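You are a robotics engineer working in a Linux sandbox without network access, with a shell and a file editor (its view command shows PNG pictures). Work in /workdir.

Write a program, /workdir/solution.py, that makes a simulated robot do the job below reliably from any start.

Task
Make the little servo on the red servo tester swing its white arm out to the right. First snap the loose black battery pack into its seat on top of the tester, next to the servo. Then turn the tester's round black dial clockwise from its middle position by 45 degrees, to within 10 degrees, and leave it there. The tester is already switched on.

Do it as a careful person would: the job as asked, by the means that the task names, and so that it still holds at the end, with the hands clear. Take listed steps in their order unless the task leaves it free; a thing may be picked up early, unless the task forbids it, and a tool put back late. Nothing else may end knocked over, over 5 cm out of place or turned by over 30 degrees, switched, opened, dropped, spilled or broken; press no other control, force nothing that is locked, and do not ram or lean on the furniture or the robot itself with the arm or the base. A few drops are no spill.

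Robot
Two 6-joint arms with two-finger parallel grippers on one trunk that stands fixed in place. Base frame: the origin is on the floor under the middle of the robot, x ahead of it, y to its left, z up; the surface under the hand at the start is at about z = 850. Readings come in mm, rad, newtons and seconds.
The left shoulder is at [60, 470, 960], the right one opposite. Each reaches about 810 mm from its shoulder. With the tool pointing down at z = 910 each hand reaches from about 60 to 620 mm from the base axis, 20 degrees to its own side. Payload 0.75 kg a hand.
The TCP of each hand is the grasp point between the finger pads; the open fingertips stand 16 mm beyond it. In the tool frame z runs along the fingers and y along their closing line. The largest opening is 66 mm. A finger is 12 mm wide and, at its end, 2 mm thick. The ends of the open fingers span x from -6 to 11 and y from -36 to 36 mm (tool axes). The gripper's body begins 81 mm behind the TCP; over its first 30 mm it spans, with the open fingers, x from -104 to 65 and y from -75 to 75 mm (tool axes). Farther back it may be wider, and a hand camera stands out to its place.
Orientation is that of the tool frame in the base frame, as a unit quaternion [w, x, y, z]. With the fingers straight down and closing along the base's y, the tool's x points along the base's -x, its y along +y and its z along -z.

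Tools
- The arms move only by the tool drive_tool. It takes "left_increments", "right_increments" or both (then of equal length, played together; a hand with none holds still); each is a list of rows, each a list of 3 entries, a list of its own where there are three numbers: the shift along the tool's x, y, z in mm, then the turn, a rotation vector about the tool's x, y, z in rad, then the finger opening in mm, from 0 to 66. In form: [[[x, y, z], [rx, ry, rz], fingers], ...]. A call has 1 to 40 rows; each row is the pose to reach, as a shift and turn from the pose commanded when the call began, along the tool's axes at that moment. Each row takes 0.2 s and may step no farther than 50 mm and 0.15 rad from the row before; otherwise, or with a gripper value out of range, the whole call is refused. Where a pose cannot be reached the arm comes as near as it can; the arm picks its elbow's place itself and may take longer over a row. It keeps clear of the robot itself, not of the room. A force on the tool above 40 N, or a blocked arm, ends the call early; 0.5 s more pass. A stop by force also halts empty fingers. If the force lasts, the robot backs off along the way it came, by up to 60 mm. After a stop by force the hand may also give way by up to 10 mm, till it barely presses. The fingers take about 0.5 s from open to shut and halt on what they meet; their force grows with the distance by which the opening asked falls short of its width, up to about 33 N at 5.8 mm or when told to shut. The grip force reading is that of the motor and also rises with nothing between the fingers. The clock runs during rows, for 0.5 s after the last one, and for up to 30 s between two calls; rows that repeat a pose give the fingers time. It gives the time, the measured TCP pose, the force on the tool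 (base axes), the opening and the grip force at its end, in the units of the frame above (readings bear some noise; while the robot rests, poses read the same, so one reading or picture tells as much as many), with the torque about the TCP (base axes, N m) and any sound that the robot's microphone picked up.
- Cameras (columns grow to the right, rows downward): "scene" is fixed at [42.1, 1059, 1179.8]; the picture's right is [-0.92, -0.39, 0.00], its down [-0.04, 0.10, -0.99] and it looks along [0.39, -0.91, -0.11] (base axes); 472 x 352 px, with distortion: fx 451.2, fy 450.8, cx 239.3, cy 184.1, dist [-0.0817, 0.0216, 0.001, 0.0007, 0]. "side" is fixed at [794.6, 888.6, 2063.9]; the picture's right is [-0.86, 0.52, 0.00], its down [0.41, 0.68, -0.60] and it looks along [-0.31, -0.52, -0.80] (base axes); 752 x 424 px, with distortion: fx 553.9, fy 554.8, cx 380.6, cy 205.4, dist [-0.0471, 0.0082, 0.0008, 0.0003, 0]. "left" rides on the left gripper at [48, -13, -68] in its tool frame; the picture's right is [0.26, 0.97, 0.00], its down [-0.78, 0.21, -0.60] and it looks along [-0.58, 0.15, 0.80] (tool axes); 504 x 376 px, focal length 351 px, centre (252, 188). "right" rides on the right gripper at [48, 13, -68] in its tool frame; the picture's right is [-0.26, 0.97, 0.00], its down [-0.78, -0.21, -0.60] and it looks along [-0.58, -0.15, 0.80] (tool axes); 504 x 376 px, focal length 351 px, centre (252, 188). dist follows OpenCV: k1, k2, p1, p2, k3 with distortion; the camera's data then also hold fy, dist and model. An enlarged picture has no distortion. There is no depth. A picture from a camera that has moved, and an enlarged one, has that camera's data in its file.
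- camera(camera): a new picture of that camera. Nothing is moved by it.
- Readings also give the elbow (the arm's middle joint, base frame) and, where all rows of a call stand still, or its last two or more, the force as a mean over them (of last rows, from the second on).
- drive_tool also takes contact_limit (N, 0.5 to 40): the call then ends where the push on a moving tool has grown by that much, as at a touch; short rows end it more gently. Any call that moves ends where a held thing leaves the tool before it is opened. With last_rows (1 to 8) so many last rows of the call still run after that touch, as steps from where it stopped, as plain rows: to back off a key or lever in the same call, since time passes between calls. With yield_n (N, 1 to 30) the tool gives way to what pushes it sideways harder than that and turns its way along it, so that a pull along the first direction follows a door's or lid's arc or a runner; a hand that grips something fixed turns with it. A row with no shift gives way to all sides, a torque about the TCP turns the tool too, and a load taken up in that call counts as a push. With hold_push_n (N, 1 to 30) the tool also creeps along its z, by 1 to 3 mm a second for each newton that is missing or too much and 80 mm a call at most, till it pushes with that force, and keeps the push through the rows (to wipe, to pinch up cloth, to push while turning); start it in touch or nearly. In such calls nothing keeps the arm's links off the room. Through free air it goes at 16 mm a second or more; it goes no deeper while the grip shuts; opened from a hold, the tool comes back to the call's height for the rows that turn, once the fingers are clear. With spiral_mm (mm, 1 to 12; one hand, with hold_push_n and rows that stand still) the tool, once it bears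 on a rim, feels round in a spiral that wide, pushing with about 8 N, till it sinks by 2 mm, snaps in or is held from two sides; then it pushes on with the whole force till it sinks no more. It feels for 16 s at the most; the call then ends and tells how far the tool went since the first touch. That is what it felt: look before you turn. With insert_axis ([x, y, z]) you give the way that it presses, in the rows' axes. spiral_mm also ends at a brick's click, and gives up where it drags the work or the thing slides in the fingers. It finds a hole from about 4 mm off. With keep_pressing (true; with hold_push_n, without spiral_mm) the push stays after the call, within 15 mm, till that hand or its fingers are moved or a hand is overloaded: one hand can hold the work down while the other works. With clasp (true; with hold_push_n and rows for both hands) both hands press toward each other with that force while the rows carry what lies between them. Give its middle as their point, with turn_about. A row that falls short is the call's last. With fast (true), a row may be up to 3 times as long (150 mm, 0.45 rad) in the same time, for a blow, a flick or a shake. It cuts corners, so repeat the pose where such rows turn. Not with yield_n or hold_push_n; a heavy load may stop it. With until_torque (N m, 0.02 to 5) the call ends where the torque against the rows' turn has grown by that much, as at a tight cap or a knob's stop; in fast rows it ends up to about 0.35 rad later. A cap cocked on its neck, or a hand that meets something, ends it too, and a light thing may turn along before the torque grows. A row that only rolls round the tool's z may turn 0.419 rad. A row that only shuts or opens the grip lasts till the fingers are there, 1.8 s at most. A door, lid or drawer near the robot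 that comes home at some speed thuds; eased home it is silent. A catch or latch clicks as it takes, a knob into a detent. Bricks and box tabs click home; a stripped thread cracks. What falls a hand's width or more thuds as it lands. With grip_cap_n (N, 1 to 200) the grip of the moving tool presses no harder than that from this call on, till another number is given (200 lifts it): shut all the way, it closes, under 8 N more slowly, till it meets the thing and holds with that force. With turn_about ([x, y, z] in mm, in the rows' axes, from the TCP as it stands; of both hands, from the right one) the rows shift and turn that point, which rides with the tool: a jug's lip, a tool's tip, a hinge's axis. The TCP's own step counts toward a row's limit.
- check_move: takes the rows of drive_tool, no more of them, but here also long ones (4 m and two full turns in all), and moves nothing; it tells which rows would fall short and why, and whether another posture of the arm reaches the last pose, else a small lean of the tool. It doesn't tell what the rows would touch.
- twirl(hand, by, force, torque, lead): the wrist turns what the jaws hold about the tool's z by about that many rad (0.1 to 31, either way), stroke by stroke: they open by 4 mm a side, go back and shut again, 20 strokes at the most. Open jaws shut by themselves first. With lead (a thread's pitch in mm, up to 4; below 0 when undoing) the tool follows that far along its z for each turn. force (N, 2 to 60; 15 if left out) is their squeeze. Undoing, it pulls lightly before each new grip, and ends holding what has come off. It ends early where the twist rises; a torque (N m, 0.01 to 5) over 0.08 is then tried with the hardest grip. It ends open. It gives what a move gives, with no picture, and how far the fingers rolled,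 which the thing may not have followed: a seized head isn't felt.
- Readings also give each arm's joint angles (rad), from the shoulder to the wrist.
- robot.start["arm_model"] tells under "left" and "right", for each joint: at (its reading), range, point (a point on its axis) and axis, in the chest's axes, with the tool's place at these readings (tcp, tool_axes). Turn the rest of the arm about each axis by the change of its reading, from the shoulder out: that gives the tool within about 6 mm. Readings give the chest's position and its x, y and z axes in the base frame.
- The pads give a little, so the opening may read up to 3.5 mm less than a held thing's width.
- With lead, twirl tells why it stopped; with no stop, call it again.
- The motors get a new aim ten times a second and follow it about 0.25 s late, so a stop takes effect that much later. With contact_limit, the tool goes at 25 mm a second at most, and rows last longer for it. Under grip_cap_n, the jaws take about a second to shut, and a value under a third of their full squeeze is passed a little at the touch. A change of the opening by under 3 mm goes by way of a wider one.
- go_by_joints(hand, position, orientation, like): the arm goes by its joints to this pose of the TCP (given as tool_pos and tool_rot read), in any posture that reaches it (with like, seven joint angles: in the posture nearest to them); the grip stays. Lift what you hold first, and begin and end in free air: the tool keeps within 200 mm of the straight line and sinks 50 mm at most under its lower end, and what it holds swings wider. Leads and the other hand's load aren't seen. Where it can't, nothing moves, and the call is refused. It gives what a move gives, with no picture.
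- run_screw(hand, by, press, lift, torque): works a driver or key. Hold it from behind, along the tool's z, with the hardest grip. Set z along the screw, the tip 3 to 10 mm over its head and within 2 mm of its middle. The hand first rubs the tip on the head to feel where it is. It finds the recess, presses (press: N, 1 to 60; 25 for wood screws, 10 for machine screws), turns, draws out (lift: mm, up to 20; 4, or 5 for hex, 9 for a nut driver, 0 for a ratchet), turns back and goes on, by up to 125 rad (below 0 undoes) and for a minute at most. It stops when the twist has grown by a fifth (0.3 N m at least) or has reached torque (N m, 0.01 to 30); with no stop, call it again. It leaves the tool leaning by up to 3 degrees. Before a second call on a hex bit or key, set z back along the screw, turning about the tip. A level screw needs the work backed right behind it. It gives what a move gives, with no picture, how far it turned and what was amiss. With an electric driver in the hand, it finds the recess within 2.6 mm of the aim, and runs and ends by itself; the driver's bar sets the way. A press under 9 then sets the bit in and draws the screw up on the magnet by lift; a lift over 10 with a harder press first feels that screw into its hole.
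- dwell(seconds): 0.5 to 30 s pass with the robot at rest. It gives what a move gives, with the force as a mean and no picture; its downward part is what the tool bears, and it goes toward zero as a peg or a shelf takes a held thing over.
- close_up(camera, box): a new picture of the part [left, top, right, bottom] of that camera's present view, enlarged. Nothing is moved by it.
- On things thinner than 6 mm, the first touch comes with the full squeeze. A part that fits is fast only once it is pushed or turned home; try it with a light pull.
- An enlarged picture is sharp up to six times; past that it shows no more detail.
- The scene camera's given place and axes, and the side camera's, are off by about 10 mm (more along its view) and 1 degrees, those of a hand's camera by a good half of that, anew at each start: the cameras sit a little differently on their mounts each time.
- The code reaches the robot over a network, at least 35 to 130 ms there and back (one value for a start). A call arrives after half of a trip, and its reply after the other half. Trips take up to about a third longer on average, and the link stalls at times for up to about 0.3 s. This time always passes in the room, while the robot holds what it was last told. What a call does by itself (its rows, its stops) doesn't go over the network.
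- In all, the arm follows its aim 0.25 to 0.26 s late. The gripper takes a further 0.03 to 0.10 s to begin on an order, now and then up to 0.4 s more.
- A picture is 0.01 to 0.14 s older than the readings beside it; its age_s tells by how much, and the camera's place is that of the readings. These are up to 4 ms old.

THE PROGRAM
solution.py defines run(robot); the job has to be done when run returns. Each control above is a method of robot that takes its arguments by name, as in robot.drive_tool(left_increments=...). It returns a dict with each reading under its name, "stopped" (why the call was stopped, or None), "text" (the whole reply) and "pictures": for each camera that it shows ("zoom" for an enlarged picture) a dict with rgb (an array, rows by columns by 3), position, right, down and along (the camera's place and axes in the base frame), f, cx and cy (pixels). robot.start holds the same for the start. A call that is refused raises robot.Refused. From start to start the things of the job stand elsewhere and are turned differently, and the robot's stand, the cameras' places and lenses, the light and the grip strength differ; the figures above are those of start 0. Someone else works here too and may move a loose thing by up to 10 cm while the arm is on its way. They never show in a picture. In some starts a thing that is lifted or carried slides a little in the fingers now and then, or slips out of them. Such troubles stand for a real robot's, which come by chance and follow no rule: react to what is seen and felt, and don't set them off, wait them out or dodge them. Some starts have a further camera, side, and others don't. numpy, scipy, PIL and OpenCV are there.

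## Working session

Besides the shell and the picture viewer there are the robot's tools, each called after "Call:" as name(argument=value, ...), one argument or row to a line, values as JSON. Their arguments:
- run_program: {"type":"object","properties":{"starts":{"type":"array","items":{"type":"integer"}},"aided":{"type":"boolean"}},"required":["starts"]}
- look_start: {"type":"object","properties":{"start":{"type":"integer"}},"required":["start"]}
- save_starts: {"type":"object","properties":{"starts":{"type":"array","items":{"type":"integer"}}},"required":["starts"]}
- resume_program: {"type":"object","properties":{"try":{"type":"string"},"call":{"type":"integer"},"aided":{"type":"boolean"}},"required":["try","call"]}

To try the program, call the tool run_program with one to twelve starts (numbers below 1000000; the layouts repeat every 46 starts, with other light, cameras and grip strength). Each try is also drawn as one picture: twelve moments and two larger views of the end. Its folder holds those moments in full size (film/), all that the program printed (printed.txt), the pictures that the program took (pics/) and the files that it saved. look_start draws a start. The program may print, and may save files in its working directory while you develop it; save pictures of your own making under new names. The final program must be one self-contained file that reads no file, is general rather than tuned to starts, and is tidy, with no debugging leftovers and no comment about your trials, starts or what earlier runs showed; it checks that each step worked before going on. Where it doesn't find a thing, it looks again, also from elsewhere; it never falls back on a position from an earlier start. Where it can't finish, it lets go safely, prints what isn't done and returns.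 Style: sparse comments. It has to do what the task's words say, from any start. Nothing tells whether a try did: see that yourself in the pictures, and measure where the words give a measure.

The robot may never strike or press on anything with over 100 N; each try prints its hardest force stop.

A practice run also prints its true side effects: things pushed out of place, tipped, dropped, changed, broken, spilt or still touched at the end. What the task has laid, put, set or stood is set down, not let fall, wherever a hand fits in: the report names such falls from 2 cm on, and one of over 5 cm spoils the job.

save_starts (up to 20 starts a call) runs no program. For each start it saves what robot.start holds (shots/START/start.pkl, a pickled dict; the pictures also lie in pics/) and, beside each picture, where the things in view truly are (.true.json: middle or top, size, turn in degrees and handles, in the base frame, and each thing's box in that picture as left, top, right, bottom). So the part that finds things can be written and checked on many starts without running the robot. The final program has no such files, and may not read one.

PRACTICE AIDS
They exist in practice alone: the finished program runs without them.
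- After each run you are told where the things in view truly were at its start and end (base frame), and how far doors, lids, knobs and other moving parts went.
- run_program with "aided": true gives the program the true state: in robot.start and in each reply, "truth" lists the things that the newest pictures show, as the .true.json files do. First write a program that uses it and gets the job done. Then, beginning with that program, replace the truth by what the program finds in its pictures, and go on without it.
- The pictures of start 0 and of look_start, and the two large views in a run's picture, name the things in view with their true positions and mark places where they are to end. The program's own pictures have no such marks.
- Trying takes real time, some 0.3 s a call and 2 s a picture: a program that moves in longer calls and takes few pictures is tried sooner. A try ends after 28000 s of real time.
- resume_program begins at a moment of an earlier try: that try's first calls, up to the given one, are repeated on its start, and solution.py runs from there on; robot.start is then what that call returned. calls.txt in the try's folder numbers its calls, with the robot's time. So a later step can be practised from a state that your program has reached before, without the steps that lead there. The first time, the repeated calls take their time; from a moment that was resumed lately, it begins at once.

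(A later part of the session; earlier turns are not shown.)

Call:
run_program(
  starts=[20,35,2,6,7,8],
)

```text
start 20: the program ran to its end; ended at 306 s after 142 calls; force stops 0; side effects: none; picture: runs/019_start20/film.png
truly, at the start (base frame, mm): servo tester middle [616.0, -81.0, 884.0], turned 135.0 degrees; servo angle dial middle [660.0, -91.0, 889.0], turned to -0.0 degrees (shut -90.0, open 90.0); battery pack middle [450.0, -150.0, 865.0], turned -90.0 degrees; jumper wire middle [506.0, 128.0, 852.0], turned 50.0 degrees; practice board middle [570.0, 190.0, 858.0], turned -86.0 degrees; jumper wire middle [528.0, 252.0, 852.0], turned -55.0 degrees; servo horn middle [612.0, -125.0, 921.0], turned to -0.0 degrees (shut -92.0, open 92.0); sweep button middle [606.0, -31.0, 883.0], slid to -0.0 (shut 0.0, open 3.0); flux brush middle [538.0, 325.0, 866.0], turned -32.0 degrees; jumper wire middle [569.0, 279.0, 852.0], turned -15.0 degrees; servo tester switch middle [632.0, -57.0, 882.0], turned to 12.0 degrees (shut -12.0, open 12.0); alcohol dispenser dish middle [550.0, 400.0, 950.0], slid to -0.0 (shut 0.0, open 7.0); three-way terminal block middle [628.0, 215.0, 857.0], turned -62.0 degrees
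truly, at the end (base frame, mm): servo tester middle [605.0, -90.0, 884.0], turned 127.0 degrees; servo angle dial middle [647.0, -106.0, 889.0], turned to 45.3 degrees (shut -90.0, open 90.0); alcohol dispenser dish middle [550.0, 400.0, 950.0], slid to -0.0 (shut 0.0, open 7.0); alcohol dispenser middle [550.0, 400.0, 894.0], turned -90.0 degrees; printed block middle [555.0, 522.0, 863.0], turned -66.0 degrees; flux brush middle [538.0, 325.0, 866.0], turned -32.0 degrees; vise crank middle [540.0, 633.0, 886.0], turned to 0.0 degrees (shut 0.0, open 3960.0); jumper wire middle [569.0, 279.0, 852.0], turned -15.0 degrees
truly, parts that move: servo angle dial turns from -90 (shut) to 90 (open) degrees: -0 at the start, -0 to 45.3 on the way, 45.3 at the end; servo horn turns from -92 (shut) to 92 (open) degrees: -0 at the start, -0 to 44.7 on the way, 44.7 at the end; sweep button slides from 0 (shut) to 3 (open) mm: -0 at the start, -0 to -0 on the way, -0 at the end; servo tester switch turns from -12 (shut) to 12 (open) degrees: 12 at the start, 12 to 12 on the way, 12 at the end; alcohol dispenser dish slides from 0 (shut) to 7 (open) mm: -0 at the start, -0 to -0 on the way, -0 at the end; vise crank turns from 0 (shut) to 3960 (open) degrees: 0 at the start, 0 to 0 on the way, 0 at the end; relays drawer slides from 0 (shut) to 118 (open) mm: 0 at the start, 0 to 0 on the way, 0 at the end; fifth-lowest-row far-left drawer slides from 0 (shut) to 118 (open) mm: 0 at the start, 0 to 0 on the way, 0 at the end
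Setback: the tester is not where it was
Done.

start 35: the program ran to its end; ended at 257 s after 125 calls; force stops 0; side effects: none; picture: runs/019_start35/film.png
truly, at the start (base frame, mm): servo tester middle [644.0, 176.0, 884.0], turned 90.0 degrees; servo angle dial middle [668.0, 138.0, 889.0], turned to -0.0 degrees (shut -90.0, open 90.0); battery pack middle [450.0, 0.0, 865.0], turned -90.0 degrees; jumper wire middle [506.0, 278.0, 852.0], turned 50.0 degrees; servo horn middle [610.0, 148.0, 921.0], turned to -0.0 degrees (shut -92.0, open 92.0); practice board middle [570.0, 340.0, 858.0], turned -86.0 degrees; jumper wire middle [528.0, 402.0, 852.0], turned -55.0 degrees; flux brush middle [538.0, 475.0, 866.0], turned -32.0 degrees; jumper wire middle [569.0, 429.0, 852.0], turned -15.0 degrees; sweep button middle [672.0, 218.0, 883.0], slid to -0.0 (shut 0.0, open 3.0); servo tester switch middle [672.0, 182.0, 882.0], turned to 12.0 degrees (shut -12.0, open 12.0); three-way terminal block middle [628.0, 365.0, 857.0], turned -62.0 degrees
truly, at the end (base frame, mm): servo tester middle [617.0, 192.0, 884.0], turned 115.0 degrees; servo angle dial middle [655.0, 167.0, 889.0], turned to 45.7 degrees (shut -90.0, open 90.0); alcohol dispenser dish middle [550.0, 550.0, 950.0], slid to -0.0 (shut 0.0, open 7.0); flux brush middle [538.0, 475.0, 866.0], turned -32.0 degrees; alcohol dispenser middle [550.0, 550.0, 894.0], turned -90.0 degrees; jumper wire middle [528.0, 402.0, 852.0], turned -55.0 degrees; jumper wire middle [506.0, 278.0, 852.0], turned 50.0 degrees; jumper wire middle [569.0, 429.0, 852.0], turned -15.0 degrees; practice board middle [570.0, 340.0, 858.0], turned -86.0 degrees; printed block middle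 [555.0, 672.0, 863.0], turned -66.0 degrees; battery pack middle [577.0, 215.0, 896.0], turned 114.0 degrees; three-way terminal block middle [628.0, 365.0, 857.0], turned -62.0 degrees
truly, parts that move: servo angle dial turns from -90 (shut) to 90 (open) degrees: -0 at the start, -0.3 to 45.7 on the way, 45.7 at the end; servo horn turns from -92 (shut) to 92 (open) degrees: -0 at the start, -0 to 45.7 on the way, 45.7 at the end; sweep button slides from 0 (shut) to 3 (open) mm: -0 at the start, -0 to -0 on the way, -0 at the end; servo tester switch turns from -12 (shut) to 12 (open) degrees: 12 at the start, 12 to 12 on the way, 12 at the end; alcohol dispenser dish slides from 0 (shut) to 7 (open) mm: -0 at the start, -0 to -0 on the way, -0 at the end; gears drawer slides from 0 (shut) to 118 (open) mm: 0 at the start, 0 to 0 on the way, 0 at the end; terminals drawer slides from 0 (shut) to 118 (open) mm: 0 at the start, 0 to 0 on the way, 0 at the end; soldering station switch turns from -12 (shut) to 12 (open) degrees: -12 at the start, -12 to -12 on the way, -12 at the end
Done.

start 2: the program ran to its end; ended at 144 s after 61 calls; force stops 0; side effects: none; picture: runs/019_start2/film.png
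truly, at the start (base frame, mm): servo tester middle [634.0, 147.0, 884.0], turned -139.0 degrees; servo angle dial middle [647.0, 190.0, 889.0], turned to -0.0 degrees (shut -90.0, open 90.0); battery pack middle [450.0, 0.0, 865.0], turned -90.0 degrees; jumper wire middle [506.0, 278.0, 852.0], turned 50.0 degrees; sweep button middle [584.0, 140.0, 883.0], slid to -0.0 (shut 0.0, open 3.0); servo tester switch middle [611.0, 164.0, 882.0], turned to 12.0 degrees (shut -12.0, open 12.0); practice board middle [570.0, 340.0, 858.0], turned -86.0 degrees; jumper wire middle [529.0, 401.0, 852.0], turned -55.0 degrees; servo horn middle [677.0, 140.0, 921.0], turned to -0.0 degrees (shut -92.0, open 92.0); jumper wire middle [569.0, 429.0, 852.0], turned -15.0 degrees; flux brush middle [538.0, 475.0, 866.0], turned -32.0 degrees; three-way terminal block middle [628.0, 365.0, 857.0], turned -62.0 degrees
truly, at the end (base frame, mm): servo tester middle [633.0, 148.0, 884.0], turned -139.0 degrees; servo angle dial middle [646.0, 191.0, 889.0], turned to 42.9 degrees (shut -90.0, open 90.0); alcohol dispenser dish middle [550.0, 550.0, 950.0], slid to -0.0 (shut 0.0, open 7.0); flux brush middle [538.0, 475.0, 866.0], turned -32.0 degrees; alcohol dispenser middle [550.0, 550.0, 894.0], turned -90.0 degrees; jumper wire middle [506.0, 278.0, 852.0], turned 50.0 degrees; jumper wire middle [569.0, 429.0, 852.0], turned -15.0 degrees; practice board middle [570.0, 340.0, 858.0], turned -86.0 degrees; printed block middle [555.0, 672.0, 863.0], turned -66.0 degrees; three-way terminal block middle [628.0, 365.0, 857.0], turned -62.0 degrees
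truly, parts that move: servo angle dial turns from -90 (shut) to 90 (open) degrees: -0 at the start, -0.1 to 42.9 on the way, 42.9 at the end; sweep button slides from 0 (shut) to 3 (open) mm: -0 at the start, -0 to -0 on the way, -0 at the end; servo tester switch turns from -12 (shut) to 12 (open) degrees: 12 at the start, 12 to 12 on the way, 12 at the end; servo horn turns from -92 (shut) to 92 (open) degrees: -0 at the start, -0 to 42.8 on the way, 42.8 at the end; alcohol dispenser dish slides from 0 (shut) to 7 (open) mm: -0 at the start, -0 to -0 on the way, -0 at the end; fourth-lowest-row far-left drawer slides from 0 (shut) to 118 (open) mm: 0 at the start, 0 to 0 on the way, 0 at the end; second-lowest-row far-left drawer slides from 0 (shut) to 118 (open) mm: 0 at the start, 0 to 0 on the way, 0 at the end; bottom-row far-left drawer slides from 0 (shut) to 118 (open) mm: 0 at the start, 0 to 0 on the way, 0 at the end
Done.

start 6: the program ran to its end; ended at 155 s after 77 calls; force stops 0; side effects: none; picture: runs/019_start6/film.png
truly, at the start (base frame, mm): servo tester middle [542.0, 4.0, 884.0], turned -76.0 degrees; servo angle dial middle [510.0, 35.0, 889.0], turned to -0.0 degrees (shut -90.0, open 90.0); battery pack middle [500.0, -150.0, 865.0], turned -90.0 degrees; servo tester switch middle [516.0, -9.0, 882.0], turned to 12.0 degrees (shut -12.0, open 12.0); sweep button middle [525.0, -43.0, 883.0], slid to -0.0 (shut 0.0, open 3.0); servo horn middle [568.0, 39.0, 921.0], turned to -0.0 degrees (shut -92.0, open 92.0); jumper wire middle [556.0, 128.0, 852.0], turned 50.0 degrees; jumper wire middle [578.0, 252.0, 852.0], turned -55.0 degrees; practice board middle [620.0, 190.0, 858.0], turned -86.0 degrees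; flux brush middle [588.0, 325.0, 866.0], turned -32.0 degrees
truly, at the end (base frame, mm): servo tester middle [544.0, 7.0, 884.0], turned -81.0 degrees; servo angle dial middle [514.0, 40.0, 889.0], turned to 44.2 degrees (shut -90.0, open 90.0); printed block middle [605.0, 522.0, 863.0], turned -66.0 degrees; vise crank middle [590.0, 633.0, 886.0], turned to 0.0 degrees (shut 0.0, open 3960.0)
truly, parts that move: servo angle dial turns from -90 (shut) to 90 (open) degrees: -0 at the start, -0 to 44.2 on the way, 44.2 at the end; servo tester switch turns from -12 (shut) to 12 (open) degrees: 12 at the start, 12 to 12 on the way, 12 at the end; sweep button slides from 0 (shut) to 3 (open) mm: -0 at the start, -0 to -0 on the way, -0 at the end; servo horn turns from -92 (shut) to 92 (open) degrees: -0 at the start, -0 to 43.9 on the way, 43.9 at the end; alcohol dispenser dish slides from 0 (shut) to 7 (open) mm: -0 at the start, -0 to -0 on the way, -0 at the end; vise crank turns from 0 (shut) to 3960 (open) degrees: 0 at the start, 0 to 0 on the way, 0 at the end
Done.

start 7: the program ran to its end; ended at 137 s after 65 calls; force stops 0; side effects: none; picture: runs/019_start7/film.png
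truly, at the start (base frame, mm): servo tester middle [561.0, 7.0, 884.0], turned -116.0 degrees; servo angle dial middle [556.0, 52.0, 889.0], turned to -0.0 degrees (shut -90.0, open 90.0); battery pack middle [450.0, -150.0, 865.0], turned -90.0 degrees; vise crank middle [540.0, 633.0, 886.0], turned to 0.0 degrees (shut 0.0, open 3960.0); scrap cup middle [550.0, 770.0, 880.0], turned -90.0 degrees; printed block middle [555.0, 522.0, 863.0], turned -66.0 degrees; vise jaw middle [630.0, 635.0, 885.0], slid to 0.0 (shut 0.0, open 44.0); servo tester switch middle [533.0, 14.0, 882.0], turned to 12.0 degrees (shut -12.0, open 12.0); small vise middle [645.0, 635.0, 876.0], turned -90.0 degrees; servo horn middle [603.0, 17.0, 921.0], turned to -0.0 degrees (shut -92.0, open 92.0); alcohol dispenser dish middle [550.0, 400.0, 950.0], slid to -0.0 (shut 0.0, open 7.0); parts dish middle [645.0, 850.0, 867.0], turned -90.0 degrees; alcohol dispenser middle [550.0, 400.0, 894.0], turned -90.0 degrees; potentiometer middle [696.0, 724.0, 861.0], turned 40.0 degrees; parts scale middle [600.0, 1000.0, 861.0], turned -90.0 degrees
truly, at the end (base frame, mm): servo tester middle [560.0, 7.0, 884.0], turned -116.0 degrees; servo angle dial middle [555.0, 52.0, 889.0], turned to 46.6 degrees (shut -90.0, open 90.0); alcohol dispenser dish middle [550.0, 400.0, 950.0], slid to -0.0 (shut 0.0, open 7.0); alcohol dispenser middle [550.0, 400.0, 894.0], turned -90.0 degrees; printed block middle [555.0, 522.0, 863.0], turned -66.0 degrees; flux brush middle [538.0, 325.0, 866.0], turned -32.0 degrees; vise crank middle [540.0, 633.0, 886.0], turned to 0.0 degrees (shut 0.0, open 3960.0)
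truly, parts that move: servo angle dial turns from -90 (shut) to 90 (open) degrees: -0 at the start, -0 to 46.6 on the way, 46.6 at the end; vise crank turns from 0 (shut) to 3960 (open) degrees: 0 at the start, 0 to 0 on the way, 0 at the end; vise jaw slides from 0 (shut) to 44 (open) mm: 0 at the start, 0 to 0 on the way, 0 at the end; servo tester switch turns from -12 (shut) to 12 (open) degrees: 12 at the start, 12 to 12 on the way, 12 at the end; servo horn turns from -92 (shut) to 92 (open) degrees: -0 at the start, -0 to 46.2 on the way, 46.2 at the end; alcohol dispenser dish slides from 0 (shut) to 7 (open) mm: -0 at the start, -0 to -0 on the way, -0 at the end; sweep button slides from 0 (shut) to 3 (open) mm: -0 at the start, -0 to -0 on the way, -0 at the end; fifth-lowest-row far-left drawer slides from 0 (shut) to 118 (open) mm: 0 at the start, 0 to 0 on the way, 0 at the end
Done.

start 8: the program ran to its end; ended at 142 s after 64 calls; force stops 0; side effects: none; picture: runs/019_start8/film.png
truly, at the start (base frame, mm): servo tester middle [589.0, -73.0, 884.0], turned 4.0 degrees; servo angle dial middle [553.0, -100.0, 889.0], turned to -0.0 degrees (shut -90.0, open 90.0); battery pack middle [450.0, -250.0, 865.0], turned -90.0 degrees; jumper wire middle [506.0, 28.0, 852.0], turned 50.0 degrees; servo horn middle [559.0, -42.0, 921.0], turned to -0.0 degrees (shut -92.0, open 92.0); jumper wire middle [529.0, 151.0, 852.0], turned -55.0 degrees; practice board middle [570.0, 90.0, 858.0], turned -86.0 degrees; servo tester switch middle [597.0, -101.0, 882.0], turned to 12.0 degrees (shut -12.0, open 12.0); flux brush middle [538.0, 225.0, 866.0], turned -32.0 degrees; jumper wire middle [569.0, 179.0, 852.0], turned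 -15.0 degrees; sweep button middle [633.0, -98.0, 883.0], slid to -0.0 (shut 0.0, open 3.0); alcohol dispenser dish middle [550.0, 300.0, 950.0], slid to -0.0 (shut 0.0, open 7.0); three-way terminal block middle [628.0, 115.0, 857.0], turned -62.0 degrees; alcohol dispenser middle [550.0, 300.0, 894.0], turned -90.0 degrees
truly, at the end (base frame, mm): servo tester middle [573.0, -90.0, 884.0], turned 16.0 degrees; servo angle dial middle [543.0, -124.0, 889.0], turned to -0.0 degrees (shut -90.0, open 90.0); alcohol dispenser dish middle [550.0, 300.0, 950.0], slid to -0.0 (shut 0.0, open 7.0); vise crank middle [540.0, 533.0, 886.0], turned to 0.0 degrees (shut 0.0, open 3960.0); printed block middle [555.0, 422.0, 863.0], turned -66.0 degrees; alcohol dispenser middle [550.0, 300.0, 894.0], turned -90.0 degrees; scrap cup middle [550.0, 670.0, 880.0], turned -90.0 degrees; vise jaw middle [630.0, 535.0, 885.0], slid to 0.0 (shut 0.0, open 44.0); flux brush middle [538.0, 225.0, 866.0], turned -32.0 degrees
truly, parts that move: servo angle dial turns from -90 (shut) to 90 (open) degrees: -0 at the start, -0 to -0 on the way, -0 at the end; servo horn turns from -92 (shut) to 92 (open) degrees: -0 at the start, -0 to -0 on the way, -0 at the end; servo tester switch turns from -12 (shut) to 12 (open) degrees: 12 at the start, 12 to 12 on the way, 12 at the end; sweep button slides from 0 (shut) to 3 (open) mm: -0 at the start, -0 to -0 on the way, -0 at the end; alcohol dispenser dish slides from 0 (shut) to 7 (open) mm: -0 at the start, -0 to -0 on the way, -0 at the end; vise crank turns from 0 (shut) to 3960 (open) degrees: 0 at the start, 0 to 0 on the way, 0 at the end; vise jaw slides from 0 (shut) to 44 (open) mm: 0 at the start, 0 to 0 on the way, 0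 at the end
Setback: the right arm fell short
Setback: the right arm fell short
Setback: the right arm fell short
Setback: the right arm fell short
Setback: the right arm fell short
Setback: the right arm fell short
Setback: the right arm fell short
Setback: the right arm fell short
Setback: the right arm fell short
Not done: the pack is not snapped into its seat; the dial is not at 45 degrees (the right arm fell short)
```

```bash
cd /workdir && ls && wc -l src/*.py && cat d.sh k.sh && ./d.sh 019_start8 | head -150
```

```text
build.py
d.sh
dbg.py
ed.py
exp.py
exp_snap.py
forces.py
k.sh
kin.py
lags.py
lib.py
mk.py
mkset.py
mont.py
old
pics
pm.py
replay.py
runs
shots
solution.py
src
start0
t1.py
t10.py
t11.py
t12.py
t13.py
t14.py
t15.py
t16.py
t17.py
t18.py
t19.py
t2.py
t20.py
t21.py
t3.py
t4.py
t5.py
t6.py
t7.py
t8.py
t9.py
tab.py
v
vis0.py
  163 src/p1_geom.py
   36 src/p2_shapes.py
  404 src/p3_vis.py
  193 src/p4_plan.py
  168 src/p5_arm.py
  464 src/p6_job.py
 1428 total
#!/bin/bash
# d.sh RUN [extra grep -v pattern]
grep -v "      miss\|    fingers${2:+\\|$2}" runs/$1/dbg.txt | grep '^ *[0-9]' | sed 's/  */ /g; s/\[ /[/g; s/\. / /g; s/\.\]/]/g' | cut -c1-${W:-150}
#!/bin/bash
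# key lines of runs
for r in "$@"; do echo "== $r"; ./d.sh $r | grep "TROUBLE\|SLIDE\|MOVE\|SEAT\|DIAL\|peck\|gripped\|turned\|dragged\|slid\|set down\|stopped\|held moved.*[0-9][0-9]\.\|past the pack.* 0\.[0-3][0-9]* [0-9]*$" | sed "s/# drive_tool \[//; s/: the force on the tool passed.*//; s/^ *\([0-9]*\) [0-9.]* /\1 /; s/ r\[[^]]*\]$//" | cut -c1-110 | tr '\n' '|'; echo; done
 6 20.5 tester [589.9 -74.8 880.5] r[-0.5 0 4.1] 0.77 297 [0.77, 0.1, 0.23, 0.15, 0.1]
 6 20.5 tester at [589.9 -72.5 880 ] r[0 0 4.1]
 6 20.5 boxes -0.00 [651 -85] 23; -0.00 [651 -85] 15; -0.03 [468 -219] 15;
 6 20.5 boxes -0.00 [579 -65] 23; -0.00 [579 -65] 15; -0.00 [563 -113] 23;
 6 20.5 boxes 0.43 [721 -64] 23; 0.12 [343 -132] 15; 0.11 [349 -137] 23;
 6 20.5 boxes 0.89 [456 -246] 23; 0.74 [452 -248] 15;
 8 29.5 tester [584.5 -127.3 880.1] r[-12.3 -7.1 20.2] 0.19 20 [0.13, 0.11, 0.18, 0.18]
 8 29.5 boxes 0.86 [453 -245] 23; 0.67 [451 -253] 15;
 9 29.5 label [450.7 -247.2 863.6] r[-0.4 6.6 -88.9] 0.95 0.88
 9 29.5 pack at [450.7 -247.2 865 ] r[0 0 -89] up
 9 29.5 SLIDE ('right', 35) [-21.4 -18.5 0 ] r[0 -0 12]
 11 36.7 tester [589.4 -73.5 880.9] r[-0.7 -0.7 4 ] 0.81 129 [0.81, 0.81, 0.81, 0.81]
 11 36.7 close right 80 35 0.5 jump [-0.5 -0.9 0.9] r[-0.7 -0.7 -0.1] q [0.86 0.73 0.77 -0.38 1.28 -2.31]
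 13 39.4 tester [589.1 -72.1 880.6] r[-1 -0.1 4.2] 0.71 79 [0.7, 0.7, 0.71, 0.29]
 13 39.4 close right 30 35 0.5 jump [-0.3 1.4 -0.2] r[-0.3 0.6 0.2] q [0.85 0.76 0.88 -0.41 1.14 -2.26]
 16 45.6 gripped servo 20.1 17.3
 17 48.2 slid [0.2 -2.2 -0.4] r[0.1 -0 -0.2]
 22 54.3 tester [566.5 -91.8 879.9] r[-1.1 0.2 15.8] 0.69 87 [0.69, 0.7, 0.7, 0.44]
 22 54.3 dragged [-23.7 -17.5 0 ] r[-0 0 11.6]
 24 57.8 tester [567.2 -94.2 879.2] r[-0.8 0 15.7] 0.81 307 [0.81, 0.14, 0.11, 0.11, 0.12]
 24 57.8 tester at [566.7 -90.8 880 ] r[0 0 15.7]
 24 57.8 boxes 0.96 [452 -243] 23; 0.67 [455 -229] 15; 0.05 [679 179] 15;
 26 64.4 tester [569.3 -88.4 875 ] r[-1.6 -2.3 15.1] 0.84 88 [0.06, 0.84, 0.03, 0.08, 0.11]
 26 64.4 tester at [562.9 -85.2 880 ] r[-0 0 15.1]
 26 64.4 boxes 0.94 [445 -242] 23; 0.68 [445 -249] 15;
 27 64.4 label [444.3 -244 869.6] r[2.2 6.2 -89.4] 0.95 0.94
 27 64.4 pack at [444.3 -244 865 ] r[0 0 -89.5] up
 27 64.4 SEAT ('right', 9) 2.3
 29 71.4 tester [566.5 -92.3 880.6] r[-0.9 -0.1 15.7] 0.74 224 [0.74, 0.74, 0.74, 0.74]
 29 71.4 close right 80 9 2.3 jump [1.6 -7.7 0.6] r[-0.9 0 0.6] q [0.78 0.72 0.88 -0.34 1.01 -2.52]
 31 74.0 tester [566 -91.8 880.5] r[-1 -0.5 15.8] 0.76 210 [0.77, 0.76, 0.76, 0.76]
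 31 74.0 close right 40 9 2.2 jump [-0.3 0.6 -0.1] r[-0.2 -0.4 0.1] q [0.76 0.78 0.89 -0.36 0.94 -2.53]
 33 76.7 tester [565.9 -91.2 880.5] r[-1.4 -0.2 15.8] 0.84 185 [0.84, 0.84, 0.84, 0.84]
 33 76.7 close right 15 9 2.1 jump [0 0.6 0 ] r[-0.3 0.3 0 ] q [0.75 0.84 0.87 -0.38 0.9 -2.52]
 36 85.7 label [452.4 -250.3 863.6] r[-2.6 -2.7 -89.7] 0.95 0.94
 36 85.7 close right 80 9 0.4 jump [6.3 8 -1.4] r[0.1 -3.4 -0.3] q [0.78 0.7 1 -0.46 1.86 -0.84]
 38 87.9 label [451.9 -249.4 864.4] r[-0.9 -2.7 -89.4] 0.98 0.85
 38 87.9 close right 30 9 0.5 jump [-0.9 -0.4 0.9] r[1.1 1.1 0.3] q [0.75 0.74 1.13 -0.5 1.74 -0.79]
 41 92.9 gripped 47.1 29.2 off [-1.3 1.1 3.7] r[0.4 0.5 -0.1]
 43 94.7 label [454.3 -248.4 883.6] r[-0.4 -1 -89.1] 0.98 0.91
 43 94.7 held moved [-0.5 1.5 0.6] r[-1.1 0.9 0 ]
 45 101.7 label [595.4 -55.7 930 ] r[-1.9 -0.1 15.6] 0.98 0.91
 45 101.7 held moved [-0.2 -0.1 -0.1] r[-0.2 0 -0 ]
 45 101.7 past the pack [-0.4 -0.5 0 ] r[0 -0 -0.1] 0.77 36
 48 107.7 # drive_tool ['heard: snap']
 48 107.7 peck [0 0] [-0.8 -0.2 3.1] r[-0.2 0.4 0.2] -> [-0.6 -0.2 -0.3] r[-0.5 0.2 0.3] True
 51 113.5 TROUBLE the right arm fell short
 51 113.5 None
 55 120.9 TROUBLE the right arm fell short
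 55 120.9 None
 56 122.7 TROUBLE the right arm fell short
 56 122.7 None
 57 124.5 TROUBLE the right arm fell short
 57 124.5 None
 58 126.3 TROUBLE the right arm fell short
 58 126.3 None
 59 128.2 TROUBLE the right arm fell short
 59 128.2 None
 60 130.0 TROUBLE the right arm fell short
 60 130.0 None
 61 131.8 TROUBLE the right arm fell short
 61 131.8 None
 62 133.7 TROUBLE the right arm fell short
 62 133.7 None
```

```bash
cd /workdir && cat src/p5_arm.py
```

```text
# ---------------------------------------------------------------- the arms

PARKED = {hand: shift(300, -450 * side, 1150) @ leaning(pi, 0) for hand, side in SIDE.items()}
STIFFNESS = np.array([130, 170, 150, 37, 37, 9]) * 1000.
USUAL_LAG = np.array([[.003, .054, .015, .005, .005, .004], [-.003, .007, -.001, -.003, -.001, -.004]])
LEVERS = np.array([600, 600, 450, 300, 300, 250])


class Arm:
    """One arm. Friction and weight leave each joint off its aim by a lag that depends on the way it last moved."""

    def __init__(self, robot, hand):
        self.robot, self.hand = robot, hand
        self.lag = USUAL_LAG.copy()
        self.camera_at, self.finger_images = CAMERA_AT[hand], []
        self.opening, self.held, self.snapped = OPEN, None, False
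        self.read(robot.start)
        self.aim = self.command(self.q, 0)
        self.first_view = self.view_of(robot.start, [])

    def call(self, control, **arguments):
        try:
            reply = getattr(self.robot, control)(**arguments)
        except self.robot.Refused as refusal:
            raise Trouble(refusal) from None
        self.snapped |= "snap" in str(reply.get("heard"))
        return reply

    def read(self, reply):
        h = self.hand
        self.tool = pose(Rotation.from_quat(np.roll(reply[h + "_tool_rot"], -1)).as_matrix(), reply[h + "_tool_pos"])
        self.q, self.width, self.squeeze = joints(h, self.tool), reply[h + "_width"], reply[h + "_grasp_force"]
        if reply.get("stopped"):
            self.aim = self.command(self.q, 0)
        if self.held is not None and (self.squeeze < 8 or self.width < 24):
            self.held = None
            raise Trouble("the pack slipped out of the fingers")
        return reply.get("stopped")

    def load(self, q):
        reach = norm(wrist_offset(self.hand, forward(self.hand, q))[..., :2], axis=-1, keepdims=True)
        return np.where([0, 1, 1, 0, 0, 0], reach / 550, 1)

    def command(self, q, way):
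        lag = np.where(way > 0, self.lag[1], np.where(way < 0, self.lag[0], self.lag.mean(0)))
        return forward(self.hand, np.clip(q - lag * self.load(q), LOW, HIGH + .012))

    def angles(self, poses, roll):
        """Joint angles along the poses, the last joint going on from roll as far as it can."""
        q = joints(self.hand, np.array(poses))
        q[:, 5] = np.unwrap(np.r_[roll, q[:, 5]])[1:]
        if not reachable(self.hand, np.array(poses)).all():
            raise OutOfReach(f"a pose is out of the {self.hand} arm's reach")
        return np.clip(q, LOW, HIGH)

    def drive(self, aims, **options):
        """Commands the poses in turn; tells why it was stopped, if it was."""
        path = [self.aim]
        for aim in aims:
            far, turn = apart(path[-1], aim)
            n = int(max(far / 48, turn / .14)) + 1
            path += list(between(path[-1], aim, np.arange(1, n + 1) / n))
        for k in range(1, len(path), 40):
            rows = [[D[:3, 3].tolist(), rotvec(D).tolist(), self.opening] for D in inv(self.aim) @ path[k:k + 40]]
            reply = self.call("drive_tool", **{self.hand + "_increments": rows}, **options)
            self.aim = path[k:k + 40][-1]
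            if stopped := self.read(reply):
                return stopped
        return None

    def play(self, qs, free=True):
        """Moves through the joint angles; in free air the lags are learnt from where it ends."""
        for again in (True, True, False):
            if self.held is not None and self.snapped:
                return
            qs = np.vstack([self.q, qs])
            if not (stopped := self.drive(self.command(qs[1:], np.diff(qs, axis=0)))):
                break
            # On a stretched arm the joints' friction alone may read as 40 N.
            stretched = "force" in stopped and spare_reach(self.hand, self.tool) < 60
            if not (stretched and free and again):
                raise (OutOfReach if stretched else Trouble)(stopped)
            qs = qs[1 + norm((qs[1:] - self.q) * LEVERS, axis=1).argmin():]
        if free:
            dbg("      miss", (self.tool - forward(self.hand, qs[-1]))[:3, 3].round(1), (1000 * (self.q - qs[-1])).round())
            if apart(self.tool, forward(self.hand, qs[-1]))[0] > 25:
                raise Trouble(f"the {self.hand} arm fell short")
            late, last = qs[-1] - qs[-5:][0], qs[-1] - qs[-2]
            for j in np.flatnonzero((abs(late) > .006) & (late * last > 0)):
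                self.lag[int(late[j] > 0), j] += .4 * (self.q[j] - qs[-1, j])
            self.lag = np.clip(self.lag, USUAL_LAG - .02, USUAL_LAG + .02)

    def line(self, goal, free=True):
        far, turn = apart(self.tool, goal)
        n = int(max(far, 150 * turn) / 7) + 3
        shares = np.r_[.04, 1 - (1 - np.arange(1, n + 1) / n) ** 1.6]
        self.play(self.angles(between(self.tool, goal, shares), self.q[5]), free)

    def travel(self, goal, things, room, then=None):
        """Goes by the lowest way that leaves room; the wrist arrives ready to go on to the pose then."""
        points = gripper_points(round(self.width))
        if self.held is not None:
            points = np.vstack([points, apply(self.held, lattice([(-24, 24, -24, 24, -15, 15)], 12))])
        ends = np.array([self.tool, pulled_in(self.hand, goal)])
        last = self.angles(ends[1:], joints(self.hand, goal if then is None else then)[5])[0]
        for lift in (0, 15, 30, 45, 60, 80, 105, 140, 190):
            tops = [pulled_in(self.hand, shift(z=max(ends[:, 2, 3].min() + lift - T[2, 3], 0)) @ T) for T in ends]
            corners = [self.q, *self.angles(tops[:1], self.q[5]), *self.angles(tops[1:], last[5]), last]
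            qs = [self.q]
            for a, b in zip(corners, corners[1:]):
                qs += list(np.linspace(a, b, int(np.ceil(norm((b - a) * LEVERS) / 32 - .01)) + 1)[1:])
            path = forward(self.hand, np.array(qs))
            gaps = clearance(path, things, points)
            gone = np.r_[0, np.cumsum(norm(np.diff(qs, axis=0) * LEVERS, axis=1))]
            if (gaps > np.minimum(room, np.minimum(gaps[0] + gone / 8, gaps[-1] + (gone[-1] - gone) / 8)) - 2).all():
                before = qs[max(len(qs) - 2, 0)]
                return self.play(qs[1:-1] + [before + (last - before) * share for share in (.5, .8, .95, 1)])
        raise Trouble(f"no free way for the {self.hand} arm")

    def park(self, things):
        self.travel(PARKED[self.hand], things, 45)
        self.read(self.call(
            "go_by_joints", hand=self.hand, position=self.aim[:3, 3].tolist(), like=np.insert(self.q, 2, 0).tolist(),
            orientation=np.roll(Rotation.from_matrix(self.aim[:3, :3]).as_quat(), 1).tolist()))

    def press(self, depth, force):
        """Sinks by the shoulder alone; then each joint is aimed so that the hand pushes straight down."""
        rise = (forward(self.hand, self.q + 1e-5 * np.eye(6)) - forward(self.hand, self.q))[:, 2, 3] / 1e-5
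        shoulder = np.eye(6)[1]
        q = self.q - shoulder * max(depth, 0) / rise[1]
        forces = np.r_[0, np.arange(0, force + 1, 2)]
        self.drive(self.command(q - forces[:, None] * rise / STIFFNESS, shoulder))

    def grip(self, opening, force=200):
        self.opening = float(opening)
        if self.drive([self.aim] * 2, grip_cap_n=force):
            self.drive([self.aim] * 2)

    def release(self, opening):
        """Stops pushing, opens and draws back."""
        self.held = None
        self.drive([self.command(self.q, 0)])
        self.grip(opening)
        self.line(pulled_in(self.hand, backed(self.tool, LOOK_FROM)))
        if opening < OPEN:
            self.grip(OPEN)

    def view_of(self, reply, blockers):
        picture = reply["pictures"][self.hand]
        view = View(picture, camera_pose(picture, apply(self.tool, CAMERA_AT[self.hand])),
                    [(self.tool, finger_boxes(self.width)), *blockers])
        if self.width > OPEN - 1 and len(self.finger_images) < 3:
            self.finger_images.append(blur(np.log(view.rgb.sum(2) + 20), 1))
            self.camera_at = CAMERA_AT[self.hand] - fingers_offset(view, self.tool, np.mean(self.finger_images, 0))
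        view.at[:3, 3] = apply(self.tool, self.camera_at)
        return view

    def look(self, blockers=()):
        return self.view_of(self.call("camera", camera=self.hand), blockers)

    def close_up(self, view, T, box):
        """An enlarged view of the box of a thing at T."""
        uv = np.clip(view.project(lattice([box], 999), T), 0, view.size)
        size = view.size * np.clip(((uv.max(0) - uv.min(0) + 12) / view.size).max(), 1 / 6, 1)
        corner = np.clip((uv.max(0) + uv.min(0) - size) / 2, 0, view.size - size)
        reply = self.call("close_up", camera=self.hand, box=[int(v) for v in np.r_[corner, corner + size]])
        return View(reply["pictures"]["zoom"], view.at, view.blockers)
```

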